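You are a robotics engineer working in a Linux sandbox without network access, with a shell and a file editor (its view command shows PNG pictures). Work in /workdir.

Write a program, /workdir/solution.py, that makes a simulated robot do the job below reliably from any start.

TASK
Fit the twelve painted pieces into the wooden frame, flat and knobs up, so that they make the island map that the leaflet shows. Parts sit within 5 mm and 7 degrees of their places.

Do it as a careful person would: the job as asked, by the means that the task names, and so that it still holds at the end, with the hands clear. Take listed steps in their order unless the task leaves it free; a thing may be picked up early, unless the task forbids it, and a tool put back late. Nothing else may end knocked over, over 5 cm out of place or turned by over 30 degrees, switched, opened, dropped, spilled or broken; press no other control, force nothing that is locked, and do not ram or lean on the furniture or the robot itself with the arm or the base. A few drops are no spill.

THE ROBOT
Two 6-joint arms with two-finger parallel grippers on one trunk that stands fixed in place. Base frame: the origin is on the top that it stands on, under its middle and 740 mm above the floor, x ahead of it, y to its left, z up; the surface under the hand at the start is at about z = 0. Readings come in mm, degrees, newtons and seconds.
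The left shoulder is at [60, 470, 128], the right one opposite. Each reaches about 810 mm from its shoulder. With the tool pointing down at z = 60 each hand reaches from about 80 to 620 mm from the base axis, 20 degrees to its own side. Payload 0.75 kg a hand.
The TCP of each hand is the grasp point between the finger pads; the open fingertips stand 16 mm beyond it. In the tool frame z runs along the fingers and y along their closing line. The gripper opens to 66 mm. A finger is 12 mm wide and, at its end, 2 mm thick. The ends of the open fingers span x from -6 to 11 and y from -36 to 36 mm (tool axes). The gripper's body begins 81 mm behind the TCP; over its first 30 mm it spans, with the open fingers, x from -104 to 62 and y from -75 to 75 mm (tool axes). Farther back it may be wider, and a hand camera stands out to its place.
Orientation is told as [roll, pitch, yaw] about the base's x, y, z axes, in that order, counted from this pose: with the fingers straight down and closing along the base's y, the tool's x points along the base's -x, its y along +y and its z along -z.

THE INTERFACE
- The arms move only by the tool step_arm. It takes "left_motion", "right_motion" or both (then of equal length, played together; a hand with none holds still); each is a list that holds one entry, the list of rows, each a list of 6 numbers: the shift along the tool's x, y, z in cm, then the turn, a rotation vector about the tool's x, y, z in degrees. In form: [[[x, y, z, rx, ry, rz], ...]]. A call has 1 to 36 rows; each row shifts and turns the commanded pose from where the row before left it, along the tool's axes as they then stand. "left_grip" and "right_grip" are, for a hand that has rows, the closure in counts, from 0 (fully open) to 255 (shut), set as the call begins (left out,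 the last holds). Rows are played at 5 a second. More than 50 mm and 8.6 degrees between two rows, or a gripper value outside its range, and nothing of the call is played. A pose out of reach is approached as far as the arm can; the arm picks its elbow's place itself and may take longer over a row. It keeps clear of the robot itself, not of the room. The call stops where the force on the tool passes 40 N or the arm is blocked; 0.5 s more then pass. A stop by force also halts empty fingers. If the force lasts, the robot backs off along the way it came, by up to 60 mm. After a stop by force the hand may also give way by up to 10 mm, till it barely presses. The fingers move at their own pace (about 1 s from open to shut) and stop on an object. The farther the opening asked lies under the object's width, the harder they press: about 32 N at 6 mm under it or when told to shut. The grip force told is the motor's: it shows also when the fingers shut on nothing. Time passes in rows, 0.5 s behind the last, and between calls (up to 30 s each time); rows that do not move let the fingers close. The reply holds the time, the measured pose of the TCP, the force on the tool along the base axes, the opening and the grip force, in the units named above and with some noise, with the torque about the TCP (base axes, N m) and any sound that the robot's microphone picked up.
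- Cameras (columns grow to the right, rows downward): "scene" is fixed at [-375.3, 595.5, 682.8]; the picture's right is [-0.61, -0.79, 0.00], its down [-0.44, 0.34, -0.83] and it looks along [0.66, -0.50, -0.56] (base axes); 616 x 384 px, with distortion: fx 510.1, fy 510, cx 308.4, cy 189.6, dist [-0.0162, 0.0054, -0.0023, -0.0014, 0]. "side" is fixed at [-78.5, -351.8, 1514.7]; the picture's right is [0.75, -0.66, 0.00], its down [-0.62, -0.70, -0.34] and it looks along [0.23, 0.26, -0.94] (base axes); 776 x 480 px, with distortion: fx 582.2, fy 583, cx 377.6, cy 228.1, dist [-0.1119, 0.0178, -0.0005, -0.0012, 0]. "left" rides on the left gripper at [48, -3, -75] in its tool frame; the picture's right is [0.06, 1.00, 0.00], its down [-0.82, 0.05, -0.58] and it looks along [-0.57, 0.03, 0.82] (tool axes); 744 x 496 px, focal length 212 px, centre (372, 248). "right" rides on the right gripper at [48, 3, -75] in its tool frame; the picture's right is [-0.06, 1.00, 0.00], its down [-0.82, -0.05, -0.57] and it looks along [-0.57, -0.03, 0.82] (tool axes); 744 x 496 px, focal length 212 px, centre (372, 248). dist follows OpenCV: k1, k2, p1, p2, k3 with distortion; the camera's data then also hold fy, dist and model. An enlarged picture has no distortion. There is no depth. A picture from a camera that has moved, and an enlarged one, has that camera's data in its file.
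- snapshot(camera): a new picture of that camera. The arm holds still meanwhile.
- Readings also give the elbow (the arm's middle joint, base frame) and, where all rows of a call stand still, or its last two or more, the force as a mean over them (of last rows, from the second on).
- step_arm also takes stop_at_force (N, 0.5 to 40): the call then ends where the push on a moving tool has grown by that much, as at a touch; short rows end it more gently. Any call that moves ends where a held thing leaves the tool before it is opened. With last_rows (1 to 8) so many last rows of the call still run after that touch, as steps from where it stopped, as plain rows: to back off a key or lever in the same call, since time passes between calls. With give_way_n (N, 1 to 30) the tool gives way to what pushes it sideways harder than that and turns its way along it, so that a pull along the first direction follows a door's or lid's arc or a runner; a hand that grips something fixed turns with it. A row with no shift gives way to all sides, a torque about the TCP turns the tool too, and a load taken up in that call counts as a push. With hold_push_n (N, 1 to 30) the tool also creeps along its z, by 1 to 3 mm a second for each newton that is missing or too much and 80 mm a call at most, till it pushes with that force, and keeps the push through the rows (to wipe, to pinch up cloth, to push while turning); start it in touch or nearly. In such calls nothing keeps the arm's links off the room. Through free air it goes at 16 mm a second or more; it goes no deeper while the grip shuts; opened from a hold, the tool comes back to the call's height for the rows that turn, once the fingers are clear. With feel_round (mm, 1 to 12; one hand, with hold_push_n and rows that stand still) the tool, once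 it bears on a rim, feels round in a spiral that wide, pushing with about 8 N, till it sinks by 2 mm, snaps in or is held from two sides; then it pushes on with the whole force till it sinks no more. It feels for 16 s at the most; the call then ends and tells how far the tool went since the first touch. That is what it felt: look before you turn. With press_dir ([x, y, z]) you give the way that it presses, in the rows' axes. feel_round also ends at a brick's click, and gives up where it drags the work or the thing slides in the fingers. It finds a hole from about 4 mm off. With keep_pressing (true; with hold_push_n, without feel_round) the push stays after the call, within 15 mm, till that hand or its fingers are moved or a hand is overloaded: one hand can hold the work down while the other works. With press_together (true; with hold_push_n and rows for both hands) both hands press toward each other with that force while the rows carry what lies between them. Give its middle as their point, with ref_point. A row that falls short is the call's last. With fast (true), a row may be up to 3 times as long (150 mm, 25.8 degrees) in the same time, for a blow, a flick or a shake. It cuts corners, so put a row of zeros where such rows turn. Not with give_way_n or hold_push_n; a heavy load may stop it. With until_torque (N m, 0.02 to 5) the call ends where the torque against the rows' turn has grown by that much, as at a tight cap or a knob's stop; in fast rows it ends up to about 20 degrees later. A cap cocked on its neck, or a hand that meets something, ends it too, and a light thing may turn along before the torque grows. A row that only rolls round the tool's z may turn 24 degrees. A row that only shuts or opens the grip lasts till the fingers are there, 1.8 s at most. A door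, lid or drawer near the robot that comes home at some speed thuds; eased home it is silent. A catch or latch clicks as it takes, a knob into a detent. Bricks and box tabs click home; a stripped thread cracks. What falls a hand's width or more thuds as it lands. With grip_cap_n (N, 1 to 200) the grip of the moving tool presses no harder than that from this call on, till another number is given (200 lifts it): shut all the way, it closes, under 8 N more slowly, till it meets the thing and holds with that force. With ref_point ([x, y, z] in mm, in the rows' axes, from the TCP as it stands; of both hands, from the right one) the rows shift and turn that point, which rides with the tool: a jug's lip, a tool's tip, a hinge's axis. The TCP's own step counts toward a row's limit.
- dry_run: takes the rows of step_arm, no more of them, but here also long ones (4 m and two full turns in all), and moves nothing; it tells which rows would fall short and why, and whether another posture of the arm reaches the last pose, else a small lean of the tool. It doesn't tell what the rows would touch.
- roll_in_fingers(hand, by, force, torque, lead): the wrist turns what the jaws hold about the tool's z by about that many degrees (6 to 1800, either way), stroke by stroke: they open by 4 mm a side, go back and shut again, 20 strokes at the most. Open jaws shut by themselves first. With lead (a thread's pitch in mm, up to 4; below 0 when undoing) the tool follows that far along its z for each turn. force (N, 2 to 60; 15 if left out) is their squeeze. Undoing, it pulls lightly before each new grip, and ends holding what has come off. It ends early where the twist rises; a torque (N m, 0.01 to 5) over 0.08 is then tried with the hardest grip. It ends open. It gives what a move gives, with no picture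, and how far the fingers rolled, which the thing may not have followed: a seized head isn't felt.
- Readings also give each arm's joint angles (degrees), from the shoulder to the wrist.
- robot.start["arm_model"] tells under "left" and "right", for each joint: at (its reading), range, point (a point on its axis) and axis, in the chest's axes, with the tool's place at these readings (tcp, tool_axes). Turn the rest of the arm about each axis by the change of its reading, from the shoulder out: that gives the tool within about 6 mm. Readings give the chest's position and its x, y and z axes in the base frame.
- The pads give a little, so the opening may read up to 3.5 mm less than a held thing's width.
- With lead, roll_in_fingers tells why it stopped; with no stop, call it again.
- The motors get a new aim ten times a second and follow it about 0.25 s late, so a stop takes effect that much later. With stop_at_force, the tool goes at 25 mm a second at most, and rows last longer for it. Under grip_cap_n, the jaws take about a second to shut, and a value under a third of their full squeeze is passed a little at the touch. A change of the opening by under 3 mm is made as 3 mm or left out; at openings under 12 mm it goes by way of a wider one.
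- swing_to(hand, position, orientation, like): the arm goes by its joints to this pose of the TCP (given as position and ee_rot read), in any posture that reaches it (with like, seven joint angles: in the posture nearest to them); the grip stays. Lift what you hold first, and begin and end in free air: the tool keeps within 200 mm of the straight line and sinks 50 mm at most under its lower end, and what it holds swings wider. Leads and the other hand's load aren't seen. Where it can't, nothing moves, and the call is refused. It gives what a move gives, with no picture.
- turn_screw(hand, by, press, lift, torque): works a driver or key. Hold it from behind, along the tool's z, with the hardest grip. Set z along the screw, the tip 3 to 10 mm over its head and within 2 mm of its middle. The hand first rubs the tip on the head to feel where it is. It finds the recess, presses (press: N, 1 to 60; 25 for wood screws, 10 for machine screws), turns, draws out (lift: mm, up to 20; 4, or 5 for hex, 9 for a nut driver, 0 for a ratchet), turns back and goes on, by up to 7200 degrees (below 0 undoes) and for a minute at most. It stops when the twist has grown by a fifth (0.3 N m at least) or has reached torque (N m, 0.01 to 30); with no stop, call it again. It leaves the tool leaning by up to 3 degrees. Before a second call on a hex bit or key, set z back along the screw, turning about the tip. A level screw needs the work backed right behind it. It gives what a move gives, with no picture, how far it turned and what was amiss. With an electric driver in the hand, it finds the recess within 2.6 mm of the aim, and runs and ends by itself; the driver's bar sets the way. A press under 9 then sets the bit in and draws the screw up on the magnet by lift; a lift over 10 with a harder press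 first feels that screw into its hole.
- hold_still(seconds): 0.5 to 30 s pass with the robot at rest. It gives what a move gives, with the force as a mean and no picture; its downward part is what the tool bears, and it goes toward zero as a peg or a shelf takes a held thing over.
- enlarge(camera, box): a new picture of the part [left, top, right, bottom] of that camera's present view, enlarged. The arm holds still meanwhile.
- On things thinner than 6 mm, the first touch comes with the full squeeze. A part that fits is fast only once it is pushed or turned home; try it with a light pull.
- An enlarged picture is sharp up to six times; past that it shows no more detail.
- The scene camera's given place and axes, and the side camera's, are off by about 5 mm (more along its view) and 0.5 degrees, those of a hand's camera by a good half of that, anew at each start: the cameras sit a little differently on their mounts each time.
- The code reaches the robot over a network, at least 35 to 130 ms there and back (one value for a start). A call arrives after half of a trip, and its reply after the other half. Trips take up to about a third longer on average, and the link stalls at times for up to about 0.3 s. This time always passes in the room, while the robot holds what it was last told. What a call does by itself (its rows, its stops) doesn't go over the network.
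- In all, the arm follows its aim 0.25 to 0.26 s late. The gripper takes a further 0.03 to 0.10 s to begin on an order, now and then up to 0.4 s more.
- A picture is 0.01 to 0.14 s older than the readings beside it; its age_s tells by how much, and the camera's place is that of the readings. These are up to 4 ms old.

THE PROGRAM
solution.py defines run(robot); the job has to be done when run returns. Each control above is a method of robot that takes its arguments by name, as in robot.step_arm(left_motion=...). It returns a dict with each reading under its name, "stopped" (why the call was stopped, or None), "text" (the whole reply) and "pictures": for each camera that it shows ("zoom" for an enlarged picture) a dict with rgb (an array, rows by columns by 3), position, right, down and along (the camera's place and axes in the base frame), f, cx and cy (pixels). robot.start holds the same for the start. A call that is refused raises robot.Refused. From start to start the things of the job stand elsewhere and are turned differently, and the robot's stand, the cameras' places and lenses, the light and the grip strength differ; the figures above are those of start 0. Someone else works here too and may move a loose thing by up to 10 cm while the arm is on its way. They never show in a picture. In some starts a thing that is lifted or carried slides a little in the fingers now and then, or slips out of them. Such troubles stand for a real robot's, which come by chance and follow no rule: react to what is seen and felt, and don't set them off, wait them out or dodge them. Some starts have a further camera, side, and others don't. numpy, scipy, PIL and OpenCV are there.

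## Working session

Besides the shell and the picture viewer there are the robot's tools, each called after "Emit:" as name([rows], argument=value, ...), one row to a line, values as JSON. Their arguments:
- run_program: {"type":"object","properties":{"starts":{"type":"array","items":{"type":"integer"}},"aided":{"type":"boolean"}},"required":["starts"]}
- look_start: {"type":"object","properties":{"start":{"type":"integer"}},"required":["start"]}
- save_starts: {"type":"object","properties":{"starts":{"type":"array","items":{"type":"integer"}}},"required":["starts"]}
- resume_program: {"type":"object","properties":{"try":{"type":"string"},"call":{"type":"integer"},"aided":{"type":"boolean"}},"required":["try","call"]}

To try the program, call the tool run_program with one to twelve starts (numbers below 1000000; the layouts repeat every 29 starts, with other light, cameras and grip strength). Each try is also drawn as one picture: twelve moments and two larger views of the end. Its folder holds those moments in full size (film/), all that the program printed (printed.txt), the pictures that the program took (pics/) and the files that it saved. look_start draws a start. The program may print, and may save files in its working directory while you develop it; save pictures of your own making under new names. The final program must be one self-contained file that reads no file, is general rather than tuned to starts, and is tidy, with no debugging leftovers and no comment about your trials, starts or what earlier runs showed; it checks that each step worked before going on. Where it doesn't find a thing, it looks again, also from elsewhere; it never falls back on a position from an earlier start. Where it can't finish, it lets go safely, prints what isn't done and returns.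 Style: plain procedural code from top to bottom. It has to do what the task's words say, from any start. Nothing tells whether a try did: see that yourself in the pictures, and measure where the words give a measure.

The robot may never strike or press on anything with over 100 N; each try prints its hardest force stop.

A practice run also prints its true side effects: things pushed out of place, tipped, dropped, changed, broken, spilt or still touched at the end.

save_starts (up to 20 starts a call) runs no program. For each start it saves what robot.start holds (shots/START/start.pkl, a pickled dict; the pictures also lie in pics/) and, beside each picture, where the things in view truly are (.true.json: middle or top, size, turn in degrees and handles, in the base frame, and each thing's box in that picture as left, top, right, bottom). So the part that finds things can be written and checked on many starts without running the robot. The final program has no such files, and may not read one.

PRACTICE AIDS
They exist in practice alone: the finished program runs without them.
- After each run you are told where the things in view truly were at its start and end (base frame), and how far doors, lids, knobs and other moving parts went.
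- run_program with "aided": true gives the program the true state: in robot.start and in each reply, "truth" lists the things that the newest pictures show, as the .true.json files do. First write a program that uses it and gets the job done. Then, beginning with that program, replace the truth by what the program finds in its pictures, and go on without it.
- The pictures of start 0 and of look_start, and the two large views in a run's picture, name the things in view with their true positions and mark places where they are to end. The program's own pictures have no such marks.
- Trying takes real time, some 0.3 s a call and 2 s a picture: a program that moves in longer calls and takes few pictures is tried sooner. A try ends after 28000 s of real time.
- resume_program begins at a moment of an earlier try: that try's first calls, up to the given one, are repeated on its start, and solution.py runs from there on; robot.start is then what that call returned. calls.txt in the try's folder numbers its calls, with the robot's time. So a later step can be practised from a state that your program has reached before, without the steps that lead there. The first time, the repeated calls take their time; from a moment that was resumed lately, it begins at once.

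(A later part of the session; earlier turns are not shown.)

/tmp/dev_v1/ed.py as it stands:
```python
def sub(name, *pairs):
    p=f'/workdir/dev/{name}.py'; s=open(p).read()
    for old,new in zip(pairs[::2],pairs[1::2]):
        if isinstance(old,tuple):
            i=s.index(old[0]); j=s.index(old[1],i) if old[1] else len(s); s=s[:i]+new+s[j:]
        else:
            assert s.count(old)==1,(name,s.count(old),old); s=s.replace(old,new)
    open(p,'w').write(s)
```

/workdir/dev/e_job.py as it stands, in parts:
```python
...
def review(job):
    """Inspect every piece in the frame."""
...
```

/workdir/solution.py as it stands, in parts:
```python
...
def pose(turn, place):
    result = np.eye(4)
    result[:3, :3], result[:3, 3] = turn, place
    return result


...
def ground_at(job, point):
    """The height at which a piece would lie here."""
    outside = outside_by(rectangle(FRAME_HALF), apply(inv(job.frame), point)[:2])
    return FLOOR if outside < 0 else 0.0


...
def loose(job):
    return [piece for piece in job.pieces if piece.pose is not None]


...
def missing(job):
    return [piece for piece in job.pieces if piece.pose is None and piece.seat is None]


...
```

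```bash
cd /workdir && cat dev/c_see.py
```

```text
# ---------------------------------------------------------------- pictures

def project(picture, points):
    local = apply(inv(picture.camera), points)
    return local[..., :2] / np.maximum(local[..., 2:], 1.0) * picture.focal + picture.centre


def blank_out(picture, corners):
    cv2.fillPoly(picture.rgb, [np.round(corners).astype(np.int32)], (np.nan,) * 3)


def take_picture(job, arm, box=None):
    """A picture from the hand, with the table's colour as 1 and the fingers blanked out."""
    if box is None:
        reply = job.robot.snapshot(camera=arm.side)
    else:
        reply = job.robot.enlarge(camera=arm.side, box=[int(edge) for edge in box])
    shot = next(iter(reply["pictures"].values()))
    tool, half = tool_pose(arm), arm.gap / 2
    picture = SimpleNamespace(
        raw=shot["rgb"], rgb=(shot["rgb"] / arm.tint).astype(np.float32), camera=tool @ arm.mount,
        focal=shot["f"], centre=np.array([shot["cx"], shot["cy"]]) - 0.5)
    inner = half - 2 if arm.piece is None else 0
    finger = np.array([(-140, inner), (9.5, inner), (9.5, half + 3), (-13, 2.2 * half + 58),
                       (-13, 3000), (-3000, 3000)])
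    fingers = raised(np.r_[finger, finger[::-1] * (1, -1)], FINGERTIP[2])
    blank_out(picture, project(picture, apply(tool, fingers)))
    return picture


def close_up(job, arm, whole, point=None):
    """An enlarged picture of a piece at this point, or else of the view's middle."""
    middle, half = np.array([372, 150]), 110
    if point is not None:
        middle = project(whole, point)
        half = np.clip(52 * whole.focal / apply(inv(whole.camera), point)[2], 42, 110)
    half = np.array([1.5 * half, half])
    middle = np.clip(middle, half, np.array(whole.rgb.shape[1::-1]) - half)
    return take_picture(job, arm, np.r_[middle - half, middle + half])


def look(job, arm, close_to=None):
    """The whole view and a close-up, of a piece with this pose if one is given."""
    rest(job, arm)
    whole = take_picture(job, arm)
    return [whole, close_up(job, arm, whole, None if close_to is None else close_to[:3, 3])]


def sample(picture, points):
    """The colours at a two-dimensional array of points; NaN where they are out of sight."""
    return cv2.remap(picture.rgb, project(picture, points).astype(np.float32), None,
                     cv2.INTER_LINEAR, borderValue=(np.nan,) * 3)


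def colour_layers(picture, plane, points):
    """Two hues, the shade against the surroundings, and their sum of squares, over a grid."""
    colours = np.mean([sample(picture, apply(plane, raised(points + corner, 0)))
                       for corner in rectangle(CELL / 4)], axis=0)
    red, green, blue = np.moveaxis(np.log(colours + 0.04), -1, 0)
    seen = np.isfinite(green).astype(np.float32)
    around = cv2.blur(np.nan_to_num(green), (25, 25)) / (cv2.blur(seen, (25, 25)) + 1e-6)
    layers = np.nan_to_num([red - green, blue - green, np.clip(green - around, -0.5, 0.5) / 2])
    return np.dstack([*layers, (layers ** 2).sum(axis=0)]).astype(np.float32)


def best_match(layers, points, patterns):
    """Score and pose on the plane of the best of these patterns, which are keyed by yaw."""
    best = (-np.inf, None)
    for yaw, pattern in patterns.items():
        _, score, _, (column, row) = cv2.minMaxLoc(cv2.matchTemplate(layers, pattern, cv2.TM_CCORR))
        if score > best[0]:
            x, y = points[row + pattern.shape[0] // 2, column + pattern.shape[1] // 2]
            best = (score, planar(x, y, yaw))
    return best


def edge_offsets(picture, marks, body, reach):
    """For each mark: how far along its normal the picture shows the edge, whether the mark is
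    in sight, whether an edge was found, and a pixel's size there."""
    points, normals = marks[:, :3], marks[:, 3:6]
    pixel = np.maximum(apply(inv(picture.camera) @ body, points)[:, 2], 1) / picture.focal
    spacing = np.maximum(reach / 8, pixel / 2)
    steps = spacing[:, None] * np.arange(-11, 12)
    colours = sample(picture, apply(body, points[:, None] + steps[..., None] * normals[:, None]))
    profile = (colours * marks[:, None, 6:9]).sum(-1) / (colours.mean(axis=(1, 2))[:, None] + 0.05)
    eye = apply(inv(body), picture.camera[:3, 3])
    walled = (marks[:, 9] > 0) & (((eye - points) * normals).sum(-1) > 0)
    in_sight = np.isfinite(profile).all(axis=1) & ~walled
    fall = -gaussian_filter1d(np.nan_to_num(profile), 1.5, axis=1, order=1, mode="nearest")
    rows, peak = np.arange(len(marks)), fall[:, 3:-3].argmax(axis=1) + 3
    before, at, after = (fall[rows, peak + step] for step in (-1, 0, 1))
    found = in_sight & (at > 0.012) & (at >= before) & (at >= after)
    between = 0.5 * (before - after) / np.minimum(before - 2 * at + after, -1e-9)
    return steps[rows, peak] + np.clip(between, -1, 1) * spacing, in_sight, found, pixel


def fit(pictures, marks, body, spread, reaches):
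    """Refine a body's pose until its marks lie on edges, searching less far in each round.
    `spread` is how far the first guess may be off in each of the body's six freedoms."""
    guess, prior = body, np.diag(1 / np.maximum(spread, 1e-3) ** 2.0)
    for reach in reaches:
        slopes, offsets, weights, in_sight = [], [], [], 0
        for picture in pictures:
            offset, seen, found, pixel = edge_offsets(picture, marks, body, reach)
            points, normals = marks[found, :3], marks[found, 3:6]
            rays = points - apply(inv(body), picture.camera[:3, 3])
            pulls = normals - np.outer((normals * rays).sum(-1) / rays[:, 2], (0, 0, 1))
            slopes.append(np.c_[pulls, np.radians(np.cross(points, pulls))])
            offsets.append(offset[found])
            weights.append(1 / (0.5 + (2 * pixel[found]) ** 2))
            in_sight += seen.sum()
        slopes, offsets, weights = map(np.concatenate, (slopes, offsets, weights))
        change, drift = np.zeros(6), untwist(inv(guess) @ body)
        for _ in range(6):
            trust = weights / (1 + ((offsets - slopes @ change) / (reach / 3)) ** 2) ** 2
            information = (slopes.T * trust) @ slopes + prior
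            change = np.linalg.solve(information, (slopes.T * trust) @ offsets - prior @ drift)
        body = body @ twist(change)
    agreeing = np.sum(np.abs(offsets - slopes @ change) < 0.4)
    return SimpleNamespace(pose=body, covariance=inv(information), count=agreeing,
                           share=agreeing / max(in_sight, 1))


def agrees(seen, share, count=40):
    """Whether a fit has this share of the marks in sight on edges, and enough of them."""
    return seen.share > share and seen.count > count


def learn_paint_marks(picture, piece, body):
    """Marks on the sharp edges within a piece's painting, from a close picture of it."""
    step = 0.25
    points = grid(*[np.arange(-45, 45, step)] * 2)
    colours = sample(picture, apply(body, raised(points, THICKNESS)))
    eye = apply(inv(body), picture.camera[:3, 3])
    knob_top = -eye[:2] * 20 / (eye[2] - 28)
    usable = outside_by(piece.outline, points) < -2.5
    for part in np.linspace(0, 1, 5):
        usable &= norm(points - part * knob_top, axis=-1) > 10.5
    usable &= cv2.erode(np.isfinite(colours[..., 0]).astype(np.uint8), np.ones((15, 15))) > 0
    colours = cv2.GaussianBlur(np.nan_to_num(colours), (0, 0), 1.2)
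    slopes = np.stack(np.gradient(colours, axis=(1, 0)), axis=-1)
    slopes /= colours.mean(axis=-1)[..., None, None] + 0.05
    strength = norm(slopes, axis=(2, 3))
    crest = usable & (strength > 0.04) & (strength >= cv2.dilate(strength, np.ones((1, 5)))) | \
        usable & (strength > 0.04) & (strength >= cv2.dilate(strength, np.ones((5, 1))))
    _, spaced = np.unique(np.floor(points[crest]), axis=0, return_index=True)
    contrasts, _, normals = np.linalg.svd(slopes[crest][spaced])
    marks = make_marks(points[crest][spaced], THICKNESS, normals[:, 0], -contrasts[..., 0])
    offsets, _, found, _ = edge_offsets(picture, marks, body, 0.7)
    marks[:, :3] += offsets[:, None] * marks[:, 3:6]
    return marks[found & (np.abs(offsets) < 0.3)]
```

```bash
cd /workdir && cat dev/d_find.py
```

```text
# ---------------------------------------------------------------- the frame and the calibration

def measure_tint(job, arm):
    """The table's colour in this camera, from the table below the parked hand."""
    picture = take_picture(job, arm)
    table = raised(grid(np.arange(190, 380, 4), np.arange(200, 520, 4) * arm.sign), 0)
    arm.tint = arm.tint * np.nanmedian(sample(picture, table), axis=(0, 1))


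def match_frame(picture):
    points = grid(np.arange(-60, 680, CELL), np.arange(-450, 450, CELL))
    layers = colour_layers(picture, shift(z=RIM_TOP), points)
    return best_match(layers, points, {yaw: frame_pattern(yaw) for yaw in range(-120, -59, 3)})


def sight_frame(pictures, guess):
    """The frame's pose from its rim alone and a rough guess, or None."""
    seen = fit(pictures, rim_marks(), guess, np.array([30, 30, 20, 5, 5, 5]), (14, 9, 5, 2.5, 1.2))
    return seen if agrees(seen, 0.7, 150) else None


def find_frame(job, arm):
    """Search the table for the frame; its rough place goes to job.frame."""
    for x, y, distance in ((290, 50, 400), (290, -20, 420), (200, 30, 380), (380, 60, 380)):
        target = (x, y * arm.sign, RIM_TOP)
        if not take_view(job, arm, target, distance, -90 * arm.sign, (15, 30)):
            continue
        pictures = look(job, arm)
        seen = sight_frame(pictures, match_frame(pictures[0])[1])
        if seen:
            job.frame = levelled(seen.pose, 0)
            return pictures, seen
    raise Trouble(f"the {arm.side} hand does not see the frame")


def find_fingertips(arm, pictures):
    """The directions in which the camera sees the corners of the open fingers."""
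    picture, rays = pictures[0], []
    bright = np.max([cv2.blur(each.raw / arm.tint, (3, 3)).mean(axis=-1) for each in pictures], 0)
    for side in (-1, 1):
        corner = apply(inv(arm.given_mount), FINGERTIP * (1, side, 1))
        half = int(0.11 * picture.focal)
        first = (corner[:2] / corner[2] * picture.focal + picture.centre - half).astype(int)
        window = bright[first[1]:first[1] + 2 * half, first[0]:first[0] + 2 * half]
        rows, columns = np.nonzero(window < np.percentile(window, (3, 70)).mean())
        tip = np.argmax(-0.83 * rows - 0.55 * side * columns)
        rays.append((first + (columns[tip], rows[tip]) - picture.centre) / picture.focal)
    arm.fingertips = np.array(rays)


def add_sighting(job, arm, picture, seen):
    """Refit both arms' joint offsets and camera mounts to all sightings of the frame."""
    covariance = seen.covariance + np.diag([0.3, 0.3, 0.3, 0.1, 0.1, 0.1]) ** 2
    arm.sightings.append((arm.joints, inv(seen.pose) @ picture.camera,
                          inv(np.linalg.cholesky(covariance))))
    spread = np.repeat([2.5, 2.5, 2.0, 3.5, 0.4], 3)

    def residuals(unknowns):
        job.frame, found = planar(*unknowns[-3:]), []
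        for each, errors in zip(job.arms, unknowns[:-3].reshape(2, -1)):
            each.joint_error, each.base_error = errors[:6], errors[6:9]
            each.mount = each.given_mount @ twist(errors[9:])
            found.append(errors / spread)
            for joints, camera, weight in each.sightings:
                frame = tool_pose(each, joints) @ each.mount @ inv(camera)
                found.append(weight @ untwist(inv(frame) @ job.frame))
            if each.fingertips is not None:
                tips = apply(inv(each.mount), FINGERTIP * [(1, -1, 1), (1, 1, 1)])
                found.append((tips[:, :2] / tips[:, 2:] - each.fingertips).ravel() / 0.004)
        return np.concatenate(found)

    first = np.r_[job.errors, job.frame[:2, 3], heading(job.frame)]
    best = least_squares(residuals, first, loss="soft_l1", f_scale=2, max_nfev=20).x
    job.errors = best[:-3]
    residuals(best)


def calibrate(job, arm):
    """Look at the frame in several postures, to learn where the hand and its camera truly are."""
    pictures, seen = find_frame(job, arm)
    add_sighting(job, arm, pictures[0], seen)
    job.wall, job.leaflet = job.frame[0, 3] + WALL_BEHIND_FRAME, job.frame @ shift(y=115)
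    close_ups = [pictures[1]]
    for x, y, distance, yaw in ((60, 0, 250, 0), (85, -55, 170, 120), (85, 55, 160, 200),
                                (20, -60, 190, -110), (10, 60, 170, -40), (70, -50, 150, 40)):
        target = apply(job.frame, (-x * arm.sign, y, RIM_TOP))
        if not take_view(job, arm, target, distance, -yaw * arm.sign):
            continue
        pictures = look(job, arm)
        close_ups.append(pictures[1])
        find_fingertips(arm, close_ups)
        seen = sight_frame(pictures, job.frame)
        if seen:
            add_sighting(job, arm, pictures[0], seen)
    if len(arm.sightings) < 4:
        raise Trouble(f"the {arm.side} hand saw too little of the frame")


def find_leaflet(job, arm):
    """Find the leaflet by its pictures of the map, so as to keep clear of it."""
    pattern, points = {0: leaflet_pattern()}, centred_grid(380, 66) + (0, 69)
    for aside, distance in ((30, 330), (110, 380), (-40, 380)):
        target = apply(job.frame, (-aside * arm.sign, 190, 60))
        if not take_view(job, arm, target, distance, heading(job.frame) + 90, (30, 45)):
            continue
        rest(job, arm)
        picture, found = take_picture(job, arm), []
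        for behind, yaw in product(range(104, 220, 4), range(-10, 11, 2)):
            foot = job.frame @ planar(0, behind, yaw)
            layers = colour_layers(picture, foot @ turned("X", 90 - LEAFLET_LEAN), points)
            score, place = best_match(layers, points, pattern)
            found.append((score, foot @ shift(place[0, 3])))
        score, foot = max(found, key=lambda each: each[0])
        if score > 0.25:
            job.leaflet = foot
            return
    raise Trouble("the leaflet is not in sight")


# ---------------------------------------------------------------- finding pieces

LEANS = [turned("ZXZ", (way, lean, -way))
         for lean, step in ((0, 360), (20, 60), (38, 36)) for way in range(0, 360, step)]
LEANING_SPREAD = np.array([8, 8, 14, 15, 15, 10])


def ground_at(job, point):
    """The height at which a piece would lie here."""
    outside = outside_by(rectangle(FRAME_HALF), apply(inv(job.frame), point)[:2])
    return FLOOR if outside < 0 else 0.0


def fit_piece(pictures, piece, guesses, spread, reach):
    """The best fit of a piece from some guesses, one of which should be within `reach`."""
    starts = list(guesses)
    for guess, marks in product(guesses, (piece.edge_marks, all_marks(piece))):
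        starts.append(fit(pictures, marks, guess, spread, reach * np.array([1, 0.7, 0.45])).pose)
    return max((fit(pictures, all_marks(piece), start, spread, (1.6, 1.0, 0.7))
                for start in starts), key=lambda each: each.count)


def fit_loose(picture, piece, guess):
    """The pose of a piece that lies about, level with the guess if the picture allows it."""
    seen = fit_piece([picture], piece, [guess], np.array([8, 8, 1.5, 0.5, 0.5, 10]), 6)
    if not agrees(seen, 0.88):
        leaning = fit_piece([picture], piece, [guess], LEANING_SPREAD, 6)
        if agrees(leaning, max(0.8, seen.share + 0.05)):
            if tilt(leaning.pose) > 4.5 or not agrees(seen, 0.76):
                seen = leaning
    return seen.pose if agrees(seen, 0.76) else None


def fit_fallen(picture, piece, middles):
    """The best fit of a piece that may lean any way, with its top near one of these points."""
    points, matches = centred_grid(75, 75), []
    for middle, lean in product(middles, LEANS):
        plane = shift(*middle) @ lean
        score, place = best_match(colour_layers(picture, plane, points), points, piece.patterns)
        matches.append((-score, plane @ place @ shift(z=-THICKNESS)))
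    guesses = [guess for _, guess in by_cost(matches)[:5]]
    return fit_piece([picture], piece, guesses, LEANING_SPREAD, 6)


def identify(job, picture, near):
    """Tell which loose piece a close picture shows near this point, and note its pose."""
    ground, points = ground_at(job, near), centred_grid(75, 75) + near[:2]
    layers = colour_layers(picture, shift(z=ground + THICKNESS), points)
    matches = [(*best_match(layers, points, piece.patterns), piece)
               for piece in job.pieces if piece.seat is None]
    _, place, piece = max(matches, key=lambda each: each[0])
    seen = fit_loose(picture, piece, shift(z=ground) @ place)
    if seen is not None:
        piece.pose = seen


def candidates(job, picture):
    """The points at which a picture shows something like a missing piece, the likeliest first."""
    points = grid(np.arange(-170, job.wall + 60, CELL), np.arange(-780, 780, CELL))
    layers = colour_layers(picture, shift(z=THICKNESS), points)
    eye = picture.camera[:3, 3]
    painted = (layers[..., 0] < -0.12) & (layers[..., 3] > 0.1)
    painted &= norm(points - eye[:2], axis=-1) < 1.6 * eye[2]
    patches = cv2.morphologyEx(painted.astype(np.uint8), cv2.MORPH_CLOSE, np.ones((5, 5)))
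    found = []
    for left, top, width, height, area in cv2.connectedComponentsWithStats(patches)[2][1:]:
        middle = raised(points[top + height // 2, left + width // 2], THICKNESS)
        if area < 50 or leaflet_distance(job, np.linspace(eye, middle, 30)).min() <= 0:
            continue
        window = np.s_[max(top - 17, 0):top + height + 17, max(left - 17, 0):left + width + 17]
        if min(layers[window].shape[:2]) < 34:
            continue
        for piece in missing(job):
            score, place = best_match(layers[window], points[window], piece.patterns)
            top_middle = raised(place[:2, 3], THICKNESS)
            z = ground_at(job, top_middle)
            x, y, _ = top_middle + (eye - top_middle) * z / (eye[2] - THICKNESS)
            if score > 0.45:
                found.append((score, np.array([x, y, z])))
    return [point for _, point in sorted(found, key=lambda each: -each[0])]


def spot_pieces(job, arm):
    """Note where the missing pieces lie that the camera sees from here; returns its picture."""
    rest(job, arm)
    whole, tried = take_picture(job, arm), []
    for point in candidates(job, whole):
        known = [piece.pose[:3, 3] for piece in loose(job)]
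        known += [apply(job.frame, piece.seat[:3, 3]) for piece in seated(job)]
        if missing(job) and all(norm(point[:2] - at[:2]) > 20 for at in known + tried):
            tried.append(point)
            identify(job, close_up(job, arm, whole, point), point)
    return whole


def loose(job):
    return [piece for piece in job.pieces if piece.pose is not None]


def seated(job):
    return [piece for piece in job.pieces if piece.seat is not None]


def missing(job):
    return [piece for piece in job.pieces if piece.pose is None and piece.seat is None]


def search_near(job, piece):
    """Look from several sides where a piece was lost: it may have been moved, or have fallen
    and lean on something."""
    x, y = piece.last_near
    around = raised(grid(*[(-45, 0, 45)] * 2).reshape(-1, 2) + (x, y), FLOOR + 2 * THICKNESS)
    for yaw, arm in product((0, 100, -100), job.arms):
        if piece.pose is not None or y * arm.sign < -60:
            continue
        if take_view(job, arm, (x, y, 0), 270, -yaw * arm.sign):
            whole = spot_pieces(job, arm)
            if piece.pose is None:
                top = apply(fit_fallen(whole, piece, around).pose, (0, 0, THICKNESS))
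                seen = fit_fallen(close_up(job, arm, whole, top), piece, [top])
                piece.pose = seen.pose if agrees(seen, 0.76) else None


def survey(job):
    """Look for the missing pieces all over the table, and then again from other sides."""
    views = []
    for sign in (1, -1) if job.arms[0].joints[0] < -30 else (-1, 1):
        views += [(x, y * sign, 320, 0) for x, y in
                  ((150, 60), (40, 260), (175, 320), (315, 340), (455, 360), (590, 390))]
    for sign in (-1, 1):
        views += [(x, y * sign, 300, 90) for x, y in
                  ((480, 560), (240, 560), (480, 420), (230, 380), (480, 280), (150, 220), (260, 70))]
    for x, y, distance, yaw in views:
        if not missing(job):
            return
        arm = job.arms[0] if y > 0 else job.arms[1]
        if take_view(job, arm, (x, y, 0), distance, -yaw * arm.sign):
            spot_pieces(job, arm)
```

```bash
cd /workdir && sed -n 1,330p dev/e_job.py
```

```text
# ---------------------------------------------------------------- planning

def grasp_pose(yaw, pitch):
    """The tool's pose in the axes of a piece that it holds by the knob."""
    return shift(z=18.5 + 0.1 * abs(pitch)) @ downward(yaw, pitch) @ shift(z=-10)


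GRASPS = [(grasp_pose(yaw, pitch), (pitch / 12) ** 2)
          for pitch in (0, 12, -12, 24, -24, 36) for yaw in range(0, 360, 12)]


def lifted(place):
    return levelled(place, max(CARRY_HEIGHT, place[2, 3] + 35))


def home_of(piece):
    return shift(*piece.knob, FLOOR)


def awkwardness(job, arm, place, grasp):
    """The cost of working at a piece's place with this grasp; infinite without room for it."""
    room = np.inf
    for tool in (place @ grasp, lifted(place) @ grasp):
        room = min(room, clearance(job, arm, tool) - MARGIN)
        if room < 3:
            return np.inf
    return 20 / room + (joints_for(arm, tool)[5] / 150) ** 2


def ranked_grasps(job, place, to_fit=None):
    """(cost, arm, grasp) for all ways to hold a piece at this place, the best first. For
    fitting, the camera should be on the side of the frame's middle and the elbow well bent."""
    found = []
    for arm, (grasp, cost) in product(job.arms, GRASPS):
        cost += awkwardness(job, arm, place, grasp)
        if to_fit is not None:
            cost += norm(to_fit.knob + 60 * grasp[:2, 0]) / 60
            cost += (max(75 - joints_for(arm, place @ grasp)[2], 0) / 12) ** 2
            cost += sum(3 for used in to_fit.failed_grasps if used[:3, 0] @ grasp[:3, 0] > 0.8)
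        found.append((cost, arm, grasp))
    return by_cost(found)


def tray_gaps(job, piece, places):
    """The room that a piece would have at these poses in the frame, to the rim and all in it."""
    outlines = laid_out(piece.outline, places)
    gaps = [-outside_by(rectangle(FRAME_HALF - RIM_WIDTH), outlines).max(-1)]
    gaps += [separation(outlines, laid_out(other.outline, other.seat)) for other in seated(job)]
    return np.min(gaps, axis=0)


def free_spots(job, piece):
    """Poses on the table and on the frame's bare floor where a piece can be put down."""
    points = grid(np.arange(50, 460, 20), np.arange(-400, 401, 20)).reshape(-1, 2)
    spots = np.array([shift(*point, ground_at(job, (*point, 0))) for point in points])
    spots = spots[(norm(points, axis=1) > 100) & (leaflet_distance(job, spots[:, :3, 3]) > 60)]
    spots = np.concatenate([spots @ turned("Z", yaw) for yaw in range(0, 360, 30)])
    outlines = laid_out(piece.outline, spots)
    beside_frame = separation(outlines, laid_out(rectangle(FRAME_HALF), job.frame)) > 10
    free = beside_frame | (tray_gaps(job, piece, inv(job.frame) @ spots) > 6)
    for other in loose(job):
        if other is not piece:
            free &= separation(outlines, laid_out(other.outline, other.pose)) > 15
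    return spots[free]


def relays(job, piece, picks, fits):
    """Some ways to get a piece to its place with a stop on the way."""
    spots, found = free_spots(job, piece), []
    picks, fits = (each[:42:len(each[:42]) // 15 + 1] for each in (picks, fits))
    for (pick_cost, arm, grasp), (fit_cost, taker, regrasp) in product(picks, fits):
        stretch = np.array([norm((spots @ each @ shift(z=-HAND))[:, :3, 3] - hand.shoulder, axis=1)
                            for hand, each in ((arm, grasp), (taker, regrasp))])
        for spot in spots[np.argsort(np.abs(stretch - 400).max(axis=0))[:24:4]]:
            cost = awkwardness(job, arm, spot, grasp) + awkwardness(job, taker, spot, regrasp)
            found.append((pick_cost + fit_cost + cost + RELAY_COST / 2, arm, grasp, spot))
    return found


def moves_for(job, piece):
    """(cost, arm, grasp, spot) for a piece's next move, the best first: straight into the frame,
    with no spot, or to a spot from where the other hand or another grasp gets it there."""
    fits = ranked_grasps(job, job.frame @ home_of(piece), piece)
    direct = by_cost((cost + awkwardness(job, arm, piece.pose, grasp), arm, grasp, None)
                     for cost, arm, grasp in fits)
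    easy = [move for move in direct if move[0] < fits[0][0] + RELAY_COST]
    yield from easy
    yield from by_cost(direct[len(easy):] + relays(job, piece, ranked_grasps(job, piece.pose), fits))


def plan(job, piece):
    """(arm, grasp, spot) for the best move whose pick-up the robot says it can make."""
    refused = set()
    for _, arm, grasp, spot in moves_for(job, piece):
        if (arm.side, id(grasp)) not in refused:
            turn_to(job, arm)
            if route(job, arm, lifted(piece.pose) @ grasp, [piece.pose @ grasp]):
                return arm, grasp, spot
            refused.add((arm.side, id(grasp)))
    raise Trouble(f"neither hand gets {piece.name} to its place")


def entry_of(job, piece):
    """The pose near its place at which a piece drops into the frame most easily, and the room
    that it has there."""
    steps = np.arange(-5, 5.1, 0.2)
    shifts = np.array([shift(x, y) for x, y in product(steps, steps)])
    places = np.concatenate([shifts @ home_of(piece) @ turned("Z", yaw)
                             for yaw in np.arange(-2, 2.1, 0.5)])
    gaps = tray_gaps(job, piece, places)
    astray = norm(places[:, :2, 3] - piece.knob, axis=1) + 100 * np.abs(places[:, 1, 0])
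    best = np.argmax(np.minimum(gaps, 2.5) - 0.05 * astray)
    return places[best], gaps[best]


# ---------------------------------------------------------------- measuring at the frame

def holds_knob(arm):
    return 7 < arm.gap < 17


def see_hold(job, arm, pictures):
    """Measure how the piece sits in the fingers and blank it out of the pictures; returns
    whether it was seen there."""
    piece, tool = arm.piece, tool_pose(arm)
    for swing in (0, 12, -12, 25, -25):
        guess = tool @ shift(z=10) @ turned("Y", swing) @ shift(z=-10) @ arm.hold
        seen = fit_piece(pictures, piece, [guess], np.array([3, 3, 3, 4, 4, 6]), 4)
        if agrees(seen, 0.6):
            arm.hold = inv(tool) @ seen.pose
            corners = np.r_[raised(piece.outline, -1), raised(piece.outline, THICKNESS + 1)]
            for picture in pictures:
                shadow = project(picture, apply(seen.pose, corners)).astype(np.float32)
                blank_out(picture, cv2.convexHull(shadow)[:, 0])
            return True
    return False


def check_hold(job, arm):
    """Pictures past the held piece, after making sure of how it is held."""
    pictures = look(job, arm, tool_pose(arm) @ arm.hold)
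    if not (holds_knob(arm) and see_hold(job, arm, pictures)):
        raise Trouble(f"{arm.piece.name} is not held by its knob")
    return pictures


def see_tray(job, pictures):
    """The frame's pose; the seats of the pieces in it are brought up to date. In a direction
    in which little of the rim shows, the pieces tell where the frame is."""
    rim = fit(pictures, rim_marks(), job.frame, np.array([2, 2, 0.7, 0.2, 0.2, 0.7]),
              (6, 3.5, 2, 1.2))
    if not agrees(rim, 0.4, 60):
        raise Trouble("the frame is not where it was")
    tray, found = rim.pose, []
    for piece in seated(job):
        seen = fit(pictures, all_marks(piece), tray @ piece.seat,
                   np.array([1.5, 1.5, 0, 0, 0, 1.5]), (3.5, 2, 1.2, 0.7))
        if agrees(seen, 0.6):
            found.append((piece, seen.pose))
    if found:
        drift = np.median([(inv(tray) @ place - piece.seat)[:2, 3] for piece, place in found], 0)
        middle = np.mean([piece.seat[:3, 3] for piece, _ in found], axis=0) + (0, 0, THICKNESS)
        slopes = np.c_[np.eye(3), np.radians(np.cross(middle, np.eye(3)))][:2]
        doubt = slopes @ rim.covariance @ slopes.T + 0.3 ** 2 * np.eye(2)
        tray = tray @ twist(rim.covariance @ slopes.T @ np.linalg.solve(doubt, drift))
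    for piece, place in found:
        piece.seat = levelled(inv(tray) @ place, FLOOR)
    job.frame = levelled(tray, 0)
    return tray


def see_work(job, arm):
    """Measure the held piece and the frame; returns the frame's pose as seen from here."""
    return see_tray(job, check_hold(job, arm))


def highest_corner(piece, place):
    """How far the underside of a piece with this pose in the frame rises above the floor."""
    return apply(place, raised(piece.outline, 0))[:, 2].max() - FLOOR


def lies_home(piece, seat):
    """Whether a piece with this pose in the frame lies flat at its place."""
    return (tilt(seat) < 4.5 and highest_corner(piece, seat) < 4.5
            and norm(seat[:2, 3] - piece.knob) < 4.5 and abs(heading(seat)) < 5)


def inspect(job, arm, piece):
    """Check that a piece lies flat at its place; one that does not counts as loose again."""
    guess, piece.seat = piece.seat, None
    piece.last_near = (job.frame @ guess)[:2, 3]
    pictures = look(job, arm, job.frame @ guess)
    tray = see_tray(job, pictures)
    seen = fit_piece(pictures[1:], piece, [tray @ guess], np.array([4, 4, 5, 8, 8, 6]), 4)
    if not agrees(seen, 0.6):
        return
    if lies_home(piece, inv(tray) @ seen.pose):
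        flat = fit(pictures[1:], all_marks(piece), tray @ levelled(inv(tray) @ seen.pose, FLOOR),
                   np.array([2, 2, 0.5, 0.3, 0.3, 2]), (1.5, 1.0, 0.7))
        piece.seat = levelled(inv(tray) @ flat.pose, FLOOR)
    else:
        piece.pose = seen.pose


def review(job):
    """Inspect every piece in the frame."""
    for arm in job.arms:
        half = [piece for piece in seated(job) if piece.knob[0] * arm.sign < 0]
        middle = apply(job.frame, (-50 * arm.sign, 0, RIM_TOP))
        if half and not take_view(job, arm, middle, 200, 0):
            raise Trouble(f"the {arm.side} hand has no view of the frame")
        for piece in half:
            inspect(job, arm, piece)


# ---------------------------------------------------------------- handling pieces

def find_again(job, arm, piece, grasp):
    """Look at a piece from just above; returns whether it still lies about where it was."""
    expected = piece.pose
    travel(job, arm, lifted(expected) @ grasp, WIDE)
    picture = look(job, arm, expected)[1]
    piece.pose, piece.last_near = fit_loose(picture, piece, expected), expected[:2, 3]
    if piece.pose is None:
        identify(job, picture, expected[:3, 3])
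    if piece.pose is None or norm(untwist(inv(expected) @ piece.pose)) > 12:
        return False
    if piece.paint_marks is None:
        piece.paint_marks = learn_paint_marks(picture, piece, piece.pose)
    return True


def pick(job, arm, piece, grasp):
    place, piece.pose = piece.pose, None
    goal = place @ grasp
    move_straight(job, arm, shift(z=12) @ goal, AJAR)
    settle(job, arm, goal, 1.0, above=10)
    if not lined_up(arm, goal, 2.5, 10) or sink(job, arm, goal[2, 3]) > 4:
        raise Trouble(f"the {arm.side} hand does not get to {piece.name}")
    rest(job, arm, SHUT)
    arm.piece, arm.hold = piece, inv(tool_pose(arm)) @ place
    move_straight(job, arm, lifted(place) @ grasp)
    check_hold(job, arm)


def let_go(job, arm):
    """Open the fingers and draw them straight up; returns where the piece was left."""
    tool = tool_pose(arm)
    place, arm.piece = tool @ arm.hold, None
    rest(job, arm, AJAR)
    move_straight(job, arm, shift(z=lifted(place)[2, 3] - place[2, 3]) @ tool)
    rest(job, arm, WIDE)
    return place


def put_down(job, arm, spot):
    piece = arm.piece
    travel(job, arm, lifted(spot) @ inv(arm.hold))
    see_hold(job, arm, look(job, arm, tool_pose(arm) @ arm.hold))
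    goal = spot @ inv(arm.hold)
    move_straight(job, arm, shift(z=HOVER + 3) @ goal)
    settle(job, arm, goal, 1.5, above=HOVER)
    sink(job, arm, goal[2, 3] - 0.5)
    piece.pose = levelled(let_go(job, arm), spot[2, 3])


def dip_into_gap(job, arm):
    """Line the held piece up with its gap and lower it half way in; returns the frame's pose,
    or None if the piece caught on an edge."""
    piece = arm.piece
    for attempt in range(6):
        tray = see_work(job, arm)
        entry, room = entry_of(job, piece)
        slack = np.clip(0.35 * room, 0.25, 0.8)
        goal = tray @ shift(z=ENTRY) @ entry @ inv(arm.hold)
        if attempt and lined_up(arm, goal, 1.4 * slack, HOVER - ENTRY):
            break
        settle(job, arm, goal, slack, above=HOVER - ENTRY)
    sink(job, arm, goal[2, 3] - ENTRY + DIP)
    tray = see_work(job, arm)
    reached = inv(tray) @ tool_pose(arm) @ arm.hold
    return tray if highest_corner(piece, reached) < THICKNESS - 1.5 else None


def slide_home(job, arm, tray):
    """Slide the dipped piece to its place and lower it; returns whether it came to the floor."""
    goal = tray @ shift(*arm.piece.packing) @ home_of(arm.piece) @ inv(arm.hold)
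    extra_lead = arm.extra_lead
    settle(job, arm, goal, 0.35, above=tool_pose(arm)[2, 3] - goal[2, 3], tries=6)
    arm.extra_lead = extra_lead
    return sink(job, arm, goal[2, 3] - 0.5) < 3


def fit_in(job, arm):
    """Carry the held piece to the frame and leave it at its place."""
    piece = arm.piece
    travel(job, arm, lifted(job.frame @ home_of(piece)) @ inv(arm.hold))
    see_work(job, arm)
    for _ in range(4):
        over_gap = job.frame @ shift(z=HOVER + 3) @ entry_of(job, piece)[0]
        move_straight(job, arm, over_gap @ inv(arm.hold))
        tray = dip_into_gap(job, arm)
        if tray is not None and slide_home(job, arm, tray):
            break
    else:
        raise Trouble(f"{piece.name} does not go into its gap")
    piece.seat = levelled(inv(tray) @ let_go(job, arm), FLOOR)
    inspect(job, arm, piece)
    if piece.seat is None:
        raise Trouble(f"{piece.name} does not lie flat at its place")


def free_hand(job, arm):
    """Lift the hand clear of whatever it was at, and put down what it still holds."""
    tool, piece = tool_pose(arm), arm.piece
    if tool[2, 3] < CARRY_HEIGHT + 15:
        move_straight(job, arm, shift(z=CARRY_HEIGHT + 25 - tool[2, 3]) @ tool)
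    if arm.halted:
        take_command(job, arm)
    if piece is None:
        return
    if arm.gap < 3:
        piece.last_near, arm.piece = tool[:2, 3], None
        return
    spots = free_spots(job, piece)
    for spot in spots[np.argsort(norm(spots[:, :2, 3] - piece.last_near, axis=1))]:
        grasp = inv(arm.hold)
        if (awkwardness(job, arm, spot, grasp) < 2
                and route(job, arm, lifted(spot) @ grasp, [spot @ grasp])):
            put_down(job, arm, spot)
```

```bash
cd /workdir && sed -n '331,$p' dev/e_job.py; cat dev/drop.py; cat dev/tail.py
```

```text
            return
    raise Trouble(f"no spot to put {piece.name} down")


# ---------------------------------------------------------------- the job

def begin(robot):
    return SimpleNamespace(
        robot=robot, arms=[make_arm(robot.start, "left", 1), make_arm(robot.start, "right", -1)],
        pieces=[make_piece(index) for index in ORDER],
        frame=None, leaflet=None, wall=np.inf, errors=np.zeros(30),
        ready=False,    # the arms' errors, the frame's place and the leaflet's are known
        upset=True,     # the hands and the frame have to be seen to before the next move
        vain_surveys=0, done=False)


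def take_stock(job):
    """Free the hands and learn how things stand, at the beginning and after any trouble."""
    for arm in job.arms:
        free_hand(job, arm)
    if job.ready:
        find_frame(job, job.arms[0])
        return
    for arm in job.arms:
        park(job, arm)
    for arm in job.arms:
        if len(arm.sightings) < 4:
            measure_tint(job, arm)
            calibrate(job, arm)
    find_leaflet(job, job.arms[1])
    job.ready = True


def move_piece(job, piece):
    """One move of a piece: into the frame, or to a spot on its way there."""
    arm, grasp, spot = plan(job, piece)
    piece.failed_grasps.append(grasp)
    if find_again(job, arm, piece, grasp):
        pick(job, arm, piece, grasp)
        if spot is None:
            fit_in(job, arm)
        else:
            put_down(job, arm, spot)
    piece.failed_grasps.pop()


def next_step(job):
    """Move the first loose piece on; when none is left, make sure that all lie in place."""
    if job.upset:
        take_stock(job)
    for piece in missing(job):
        if piece.last_near is not None:
            search_near(job, piece)
    if missing(job) and (job.vain_surveys < 2 or not loose(job)):
        survey(job)
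        job.vain_surveys += bool(missing(job))
    if job.upset and not any(ground_at(job, piece.pose[:3, 3]) for piece in loose(job)) \
            and not missing(job):
        review(job)
    job.upset = False
    if loose(job):
        move_piece(job, loose(job)[0])
    elif not missing(job):
        review(job)
        job.done = len(seated(job)) == len(job.pieces)


def attempt(job, step, *arguments):
    """Run a step; returns whether it went without trouble."""
    try:
        step(job, *arguments)
    except (Trouble, job.robot.Refused) as trouble:
        print(f"Trouble: {trouble}")
        job.upset = True
        return False
    return True


def run(robot):
    job, troubles = begin(robot), 0
    for _ in range(MOST_STEPS):
        troubles += not attempt(job, next_step)
        if job.done or troubles == MOST_TROUBLES or job.vain_surveys == MOST_VAIN_SURVEYS:
            break
    for arm in job.arms:
        attempt(job, free_hand, arm)
        attempt(job, park, arm)
    undone = [piece.name for piece in job.pieces if piece.seat is None]
    if job.done:
        print("All twelve pieces lie in place.")
    else:
        print("Not fitted: " + ", ".join(undone) if undone else "The last check was not made.")
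_rng = np.random.default_rng()
_DROPS = {1: 'table', 2: 'rim', 4: 'on', 6: 'on', 7: 'gap', 9: 'on', 10: 'gap'}
def _inject(job, arm):
    piece = arm.piece; kind = _DROPS.pop(piece.index, None)
    if kind is None: return
    if kind != 'table':
        for _ in range(200):
            if kind == 'rim': at = np.r_[_rng.uniform(-100, 100), -90 + _rng.uniform(-25, 25)]
            elif kind == 'gap': at = piece.knob + _rng.uniform(-15, 15, 2)
            else:
                s = seated(job); at = s[_rng.integers(len(s))].knob + _rng.uniform(-30, 30, 2)
            goal = lifted(job.frame @ planar(*at, _rng.uniform(-25, 25), FLOOR)) @ inv(arm.hold)
            if clearance(job, arm, goal) > MARGIN + 3: break
        travel(job, arm, goal)
    log('INJECT', piece.index, kind, pp(tool_pose(arm) @ arm.hold))
    rest(job, arm, 170); rest(job, arm, SHUT)
    arm.command, arm.halted = forward(arm, arm.joints), True
    raise Trouble('injected drop ' + kind)
_wrap('fit_in', before=_inject)


# ================= development only
import pickle as _pickle, time as _time, traceback as _tb, functools as _ft
np.set_printoptions(linewidth=200, suppress=True, precision=2)
_CALLS = []; _N = [0]; _T0 = _time.time(); _JOB = [None]; _VERB = []
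def log(*a): _VERB.append(f'[{_N[0]} {_time.time()-_T0:.0f}s] ' + ' '.join(str(np.round(x, 2)) if isinstance(x, (float, np.ndarray)) else str(x) for x in a))
class _Rec:
    def __init__(s, robot): s._r = robot; s.start = robot.start; s.Refused = robot.Refused; _CALLS.append(('start', {}, _strip(robot.start)))
    def __getattr__(s, name):
        def call(**kw):
            _N[0] += 1
            try: r = getattr(s._r, name)(**kw)
            except s.Refused as e: _CALLS.append((name, kw, str(e))); raise
            _CALLS.append((name, kw, _strip(r)))
            if name != 'dry_run' and (r.get('stopped') or 'reach' in r.get('text', '') or 'short' in r.get('text', '') or 'clear' in r.get('text', '') or 'sound' in r.get('text', '').lower()): log('TEXT', [l for l in r['text'].split('\n') if not l.startswith(('left_', 'right_', 'time', 'chest'))])
            return r
        return call
def _strip(r):
    r = dict(r); r['pictures'] = {k: {a: b for a, b in p.items() if a != 'rgb'} for k, p in r.get('pictures', {}).items()}; return r
def _wrap(name, after=None, before=None):
    f = globals()[name]
    def g(*a, **k):
        n = _N[0]
        if before: before(*a, **k)
        try: r = f(*a, **k)
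        except Trouble as e: log(name, 'TROUBLE', e); raise
        if after: after(r, _N[0] - n, *a, **k)
        return r
    globals()[name] = g
def pp(T): return None if T is None else np.r_[T[:3, 3], heading(T), tilt(T)].round(2)
def ps(s): return None if s is None else (pp(s.pose), int(s.count), round(float(s.share), 2))
_wrap('begin', lambda r, n, *a: _JOB.__setitem__(0, r))
_wrap('match_frame', lambda r, n, *a: log('match_frame', r[0], pp(r[1])))
_wrap('sight_frame', lambda r, n, *a: log('sight_frame', ps(r), r and np.sqrt(np.diag(r.covariance))))
_wrap('calibrate', lambda r, n, job, arm: log('calibrated', arm.side, job.errors.reshape(2, -1), pp(job.frame), arm.tint, '\n', np.array([untwist(inv(tool_pose(arm, j) @ arm.mount @ inv(c)) @ job.frame) for j, c, w in arm.sightings])))
_wrap('find_leaflet', lambda r, n, job, arm: log('leaflet', pp(job.leaflet @ shift(y=96.5))))
_wrap('candidates', lambda r, n, *a: log('cands', len(r)))
_wrap('in_reach', lambda r, n, job, arm, path: r or log('DRY', _CALLS[-1][2]['text'][:150]))
_wrap('find_again', lambda r, n, job, arm, piece, g: r or log('MOVED', piece.index, pp(piece.pose)))
_wrap('attempt', lambda r, n, *a: r or log('ATTEMPT FAILED'))
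_wrap('fit_loose', lambda r, n, pics, piece, g: log('fit_loose', piece.index, pp(r)))
_wrap('settle', lambda r, n, job, arm, goal, slack, above, **k: log('settle', lined_up(arm, goal, slack, above), n, slack, miss_after_sink(arm, goal), tool_pose(arm)[2, 3] - goal[2, 3] - above))
_wrap('sink', lambda r, n, job, arm, z, *a: log('sink', n, r, _CALLS[-1][2].get(arm.side + '_force')))
def _gr(g): return round(float(np.degrees(np.arctan2(-g[1, 0], -g[0, 0])))), round(float(np.degrees(np.arcsin(-g[2, 0]))))
_wrap('plan', lambda r, n, job, piece: log('=== plan', piece.index, r[0].side, _gr(r[1]), 'bend', round(joints_for(r[0], job.frame @ home_of(piece) @ r[1])[2]), pp(r[2])))
_wrap('fit_piece', lambda r, n, pics, piece, *a: log('  fit_piece', piece.index, ps(r)))
for _n in ('fit_in', 'put_down', 'review', 'take_stock', 'next_step'): _wrap(_n)
_wrap('fit_fallen', lambda r, n, pic, piece, m: log('fit_fallen', piece.index, len(m), ps(r)))
_wrap('survey', lambda r, n, job, *a: report(job))
_wrap('see_hold', lambda r, n, job, arm, pics: log('hold' if r else 'NOHOLD', arm.gap, untwist(arm.hold @ _G[0])))
_G = [None]
_wrap('pick', before=lambda job, arm, piece, grasp: _G.__setitem__(0, grasp))
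_wrap('see_tray', lambda r, n, job, pics: log('tray', pp(r)))
def _off(piece, T): return np.r_[T[:2, 3] - piece.knob, T[2, 3] - FLOOR, heading(T), tilt(T)]
_wrap('see_work', lambda r, n, job, arm: log('piece in tray', _off(arm.piece, inv(r) @ tool_pose(arm) @ arm.hold)))
_wrap('entry_of', lambda r, n, job, piece: log('entry', _off(piece, r[0]), r[1]))
_wrap('dip_into_gap', lambda r, n, job, arm: log('dipped' if r is not None else 'CAUGHT', n))
_wrap('lies_home', lambda r, n, piece, seat: log('lies_home', piece.index, r, _off(piece, seat), 'packed', piece.packing))
_wrap('inspect', lambda r, n, job, arm, piece: log('seats', [(p.index, _off(p, p.seat)[[0, 1, 3]].round(1).tolist()) for p in job.pieces if p.seat is not None]))
_wrap('learn_paint_marks', lambda r, n, pic, piece, b: log('paint marks', len(r), len(piece.edge_marks)))
def report(job):
    for p in job.pieces:
        if p.pose is not None: log(p.index, apply(p.pose, [*(p.outline.max(0) + p.outline.min(0)) / 2, 0]), heading(p.pose))
#EXTRA
_run = run
def run(robot):
    try: _run(_Rec(robot))
    except Exception: log(_tb.format_exc()); print(_tb.format_exc()[-600:])
    finally:
        log('end', 'sim time', [c[2].get('time') for c in _CALLS if isinstance(c[2], dict) and 'time' in c[2]][-1])
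        if type(robot).__name__ != 'Replay':
            _pickle.dump(_CALLS, open('calls.pkl', 'wb')); open('verbose.txt', 'w').write('\n'.join(_VERB) + '\n')
```

```bash
cd /workdir && cat dev/ed.py dev/build.py dev/brief.py && cat > /tmp/e7.py <<'EOF'
import sys; sys.path.insert(0,'/workdir/dev')
from ed import sub
sub('e_job.py', '''    if job.upset and not any(ground_at(job, piece.pose[:3, 3]) for piece in loose(job)) \\
            and not missing(job):
        review(job)
''', '''    on_frame = [piece for piece in loose(job) if ground_at(job, piece.pose[:3, 3])]
    if job.upset and not (missing(job) or on_frame):
        review(job)
''')
EOF
python3 /tmp/e7.py; sed -i "s/2: 'rim', //" dev/drop.py; python3 dev/build.py; grep -n "on_frame" solution.py
```

```text
def sub(name, *pairs):
    p=f'/workdir/dev/{name}.py'; s=open(p).read()
    for old,new in zip(pairs[::2],pairs[1::2]):
        if isinstance(old,tuple):
            i=s.index(old[0]); j=s.index(old[1],i) if old[1] else len(s); s=s[:i]+new+s[j:]
        else:
            assert s.count(old)==1,(name,s.count(old),old); s=s.replace(old,new)
    open(p,'w').write(s)
import sys,os
os.chdir('/workdir')
s=''.join(open(f'dev/{n}.py').read() for n in('a_head','b_arm','c_see','d_find','e_job')).replace('@MAP@',open('dev/paint2.txt').read())
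open('dev/clean.py','w').write(s)
if 'final' not in sys.argv:
    t=open('dev/tail.py').read().replace('#EXTRA',''.join(open(f'dev/{a}').read() for a in ['extra.py']+sys.argv[1:] if os.path.exists(f'dev/{a}')))
    s+=t
open('solution.py','w').write(s)
import sys,re,numpy as np
def nums(s): return [float(x) for x in re.findall(r'-?\d+\.?\d*',s)]
for d in sys.argv[1:]:
    L=open(d+'/verbose.txt').read().split('\n');rooms=[];ev=[];room=None;cur=None;zs=[];gaps=[];F=[]
    for l in L:
        t=l.split('] ',1)[-1];n=l[1:].split(' ')[0]
        if t.startswith('=== plan'): cur=t.split()[2]
        elif t.startswith('entry'): room=nums(t)[-1]
        elif t.startswith('dipped'): rooms.append((room,cur,int(t.split()[1])))
        elif t.startswith('CAUGHT'): ev.append(f'{n}:p{cur} caught({room})')
        elif t.startswith('MOVED'): ev.append(f'{n}:{t[:8]}')
        elif t.startswith('TEXT'): ev.append(f'{n}:{t[:90]}')
        elif t.startswith('next_step TROUBLE'): ev.append(f'{n}:p{cur} {t[-28:]}')
        elif t.startswith('hold'): v=nums(t);zs.append(v[1:7])
        elif t.startswith('sink'): F.append(np.linalg.norm(nums(t)[-3:]))
    zs=np.array(zs)
    print(d[5:],'tight',sorted(rooms)[:2],'slow',max(r[2] for r in rooms),'holdmax',np.abs(zs).max(0).round(0).astype(int),'F',round(max(F)),ev)Traceback (most recent call last):
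  File "/tmp/e7.py", line 3, in <module>
    sub('e_job.py', '''    if job.upset and not any(ground_at(job, piece.pose[:3, 3]) for piece in loose(job)) \\
    ~~~^^^^^^^^^^^^^^^^^^^^^^^^^^^^^^^^^^^^^^^^^^^^^^^^^^^^^^^^^^^^^^^^^^^^^^^^^^^^^^^^^^^^^^^^^^^^^^^^^^^^^^^^^^
                and not missing(job):
                ^^^^^^^^^^^^^^^^^^^^^
    ...<3 lines>...
            review(job)
            ^^^^^^^^^^^
    ''')
    ^^^^
  File "/workdir/dev/ed.py", line 2, in sub
    p=f'/workdir/dev/{name}.py'; s=open(p).read()
                                   ~~~~^^^
FileNotFoundError: [Errno 2] No such file or directory: '/workdir/dev/e_job.py.py'
```

```bash
cd /workdir && sed -i "s/'e_job.py'/'e_job'/" /tmp/e7.py && python3 /tmp/e7.py; python3 dev/build.py; grep -n "on_frame" solution.py; cat dev/extra.py 2>/dev/null | head
```

```text
1470:    on_frame = [piece for piece in loose(job) if ground_at(job, piece.pose[:3, 3])]
1471:    if job.upset and not (missing(job) or on_frame):
```

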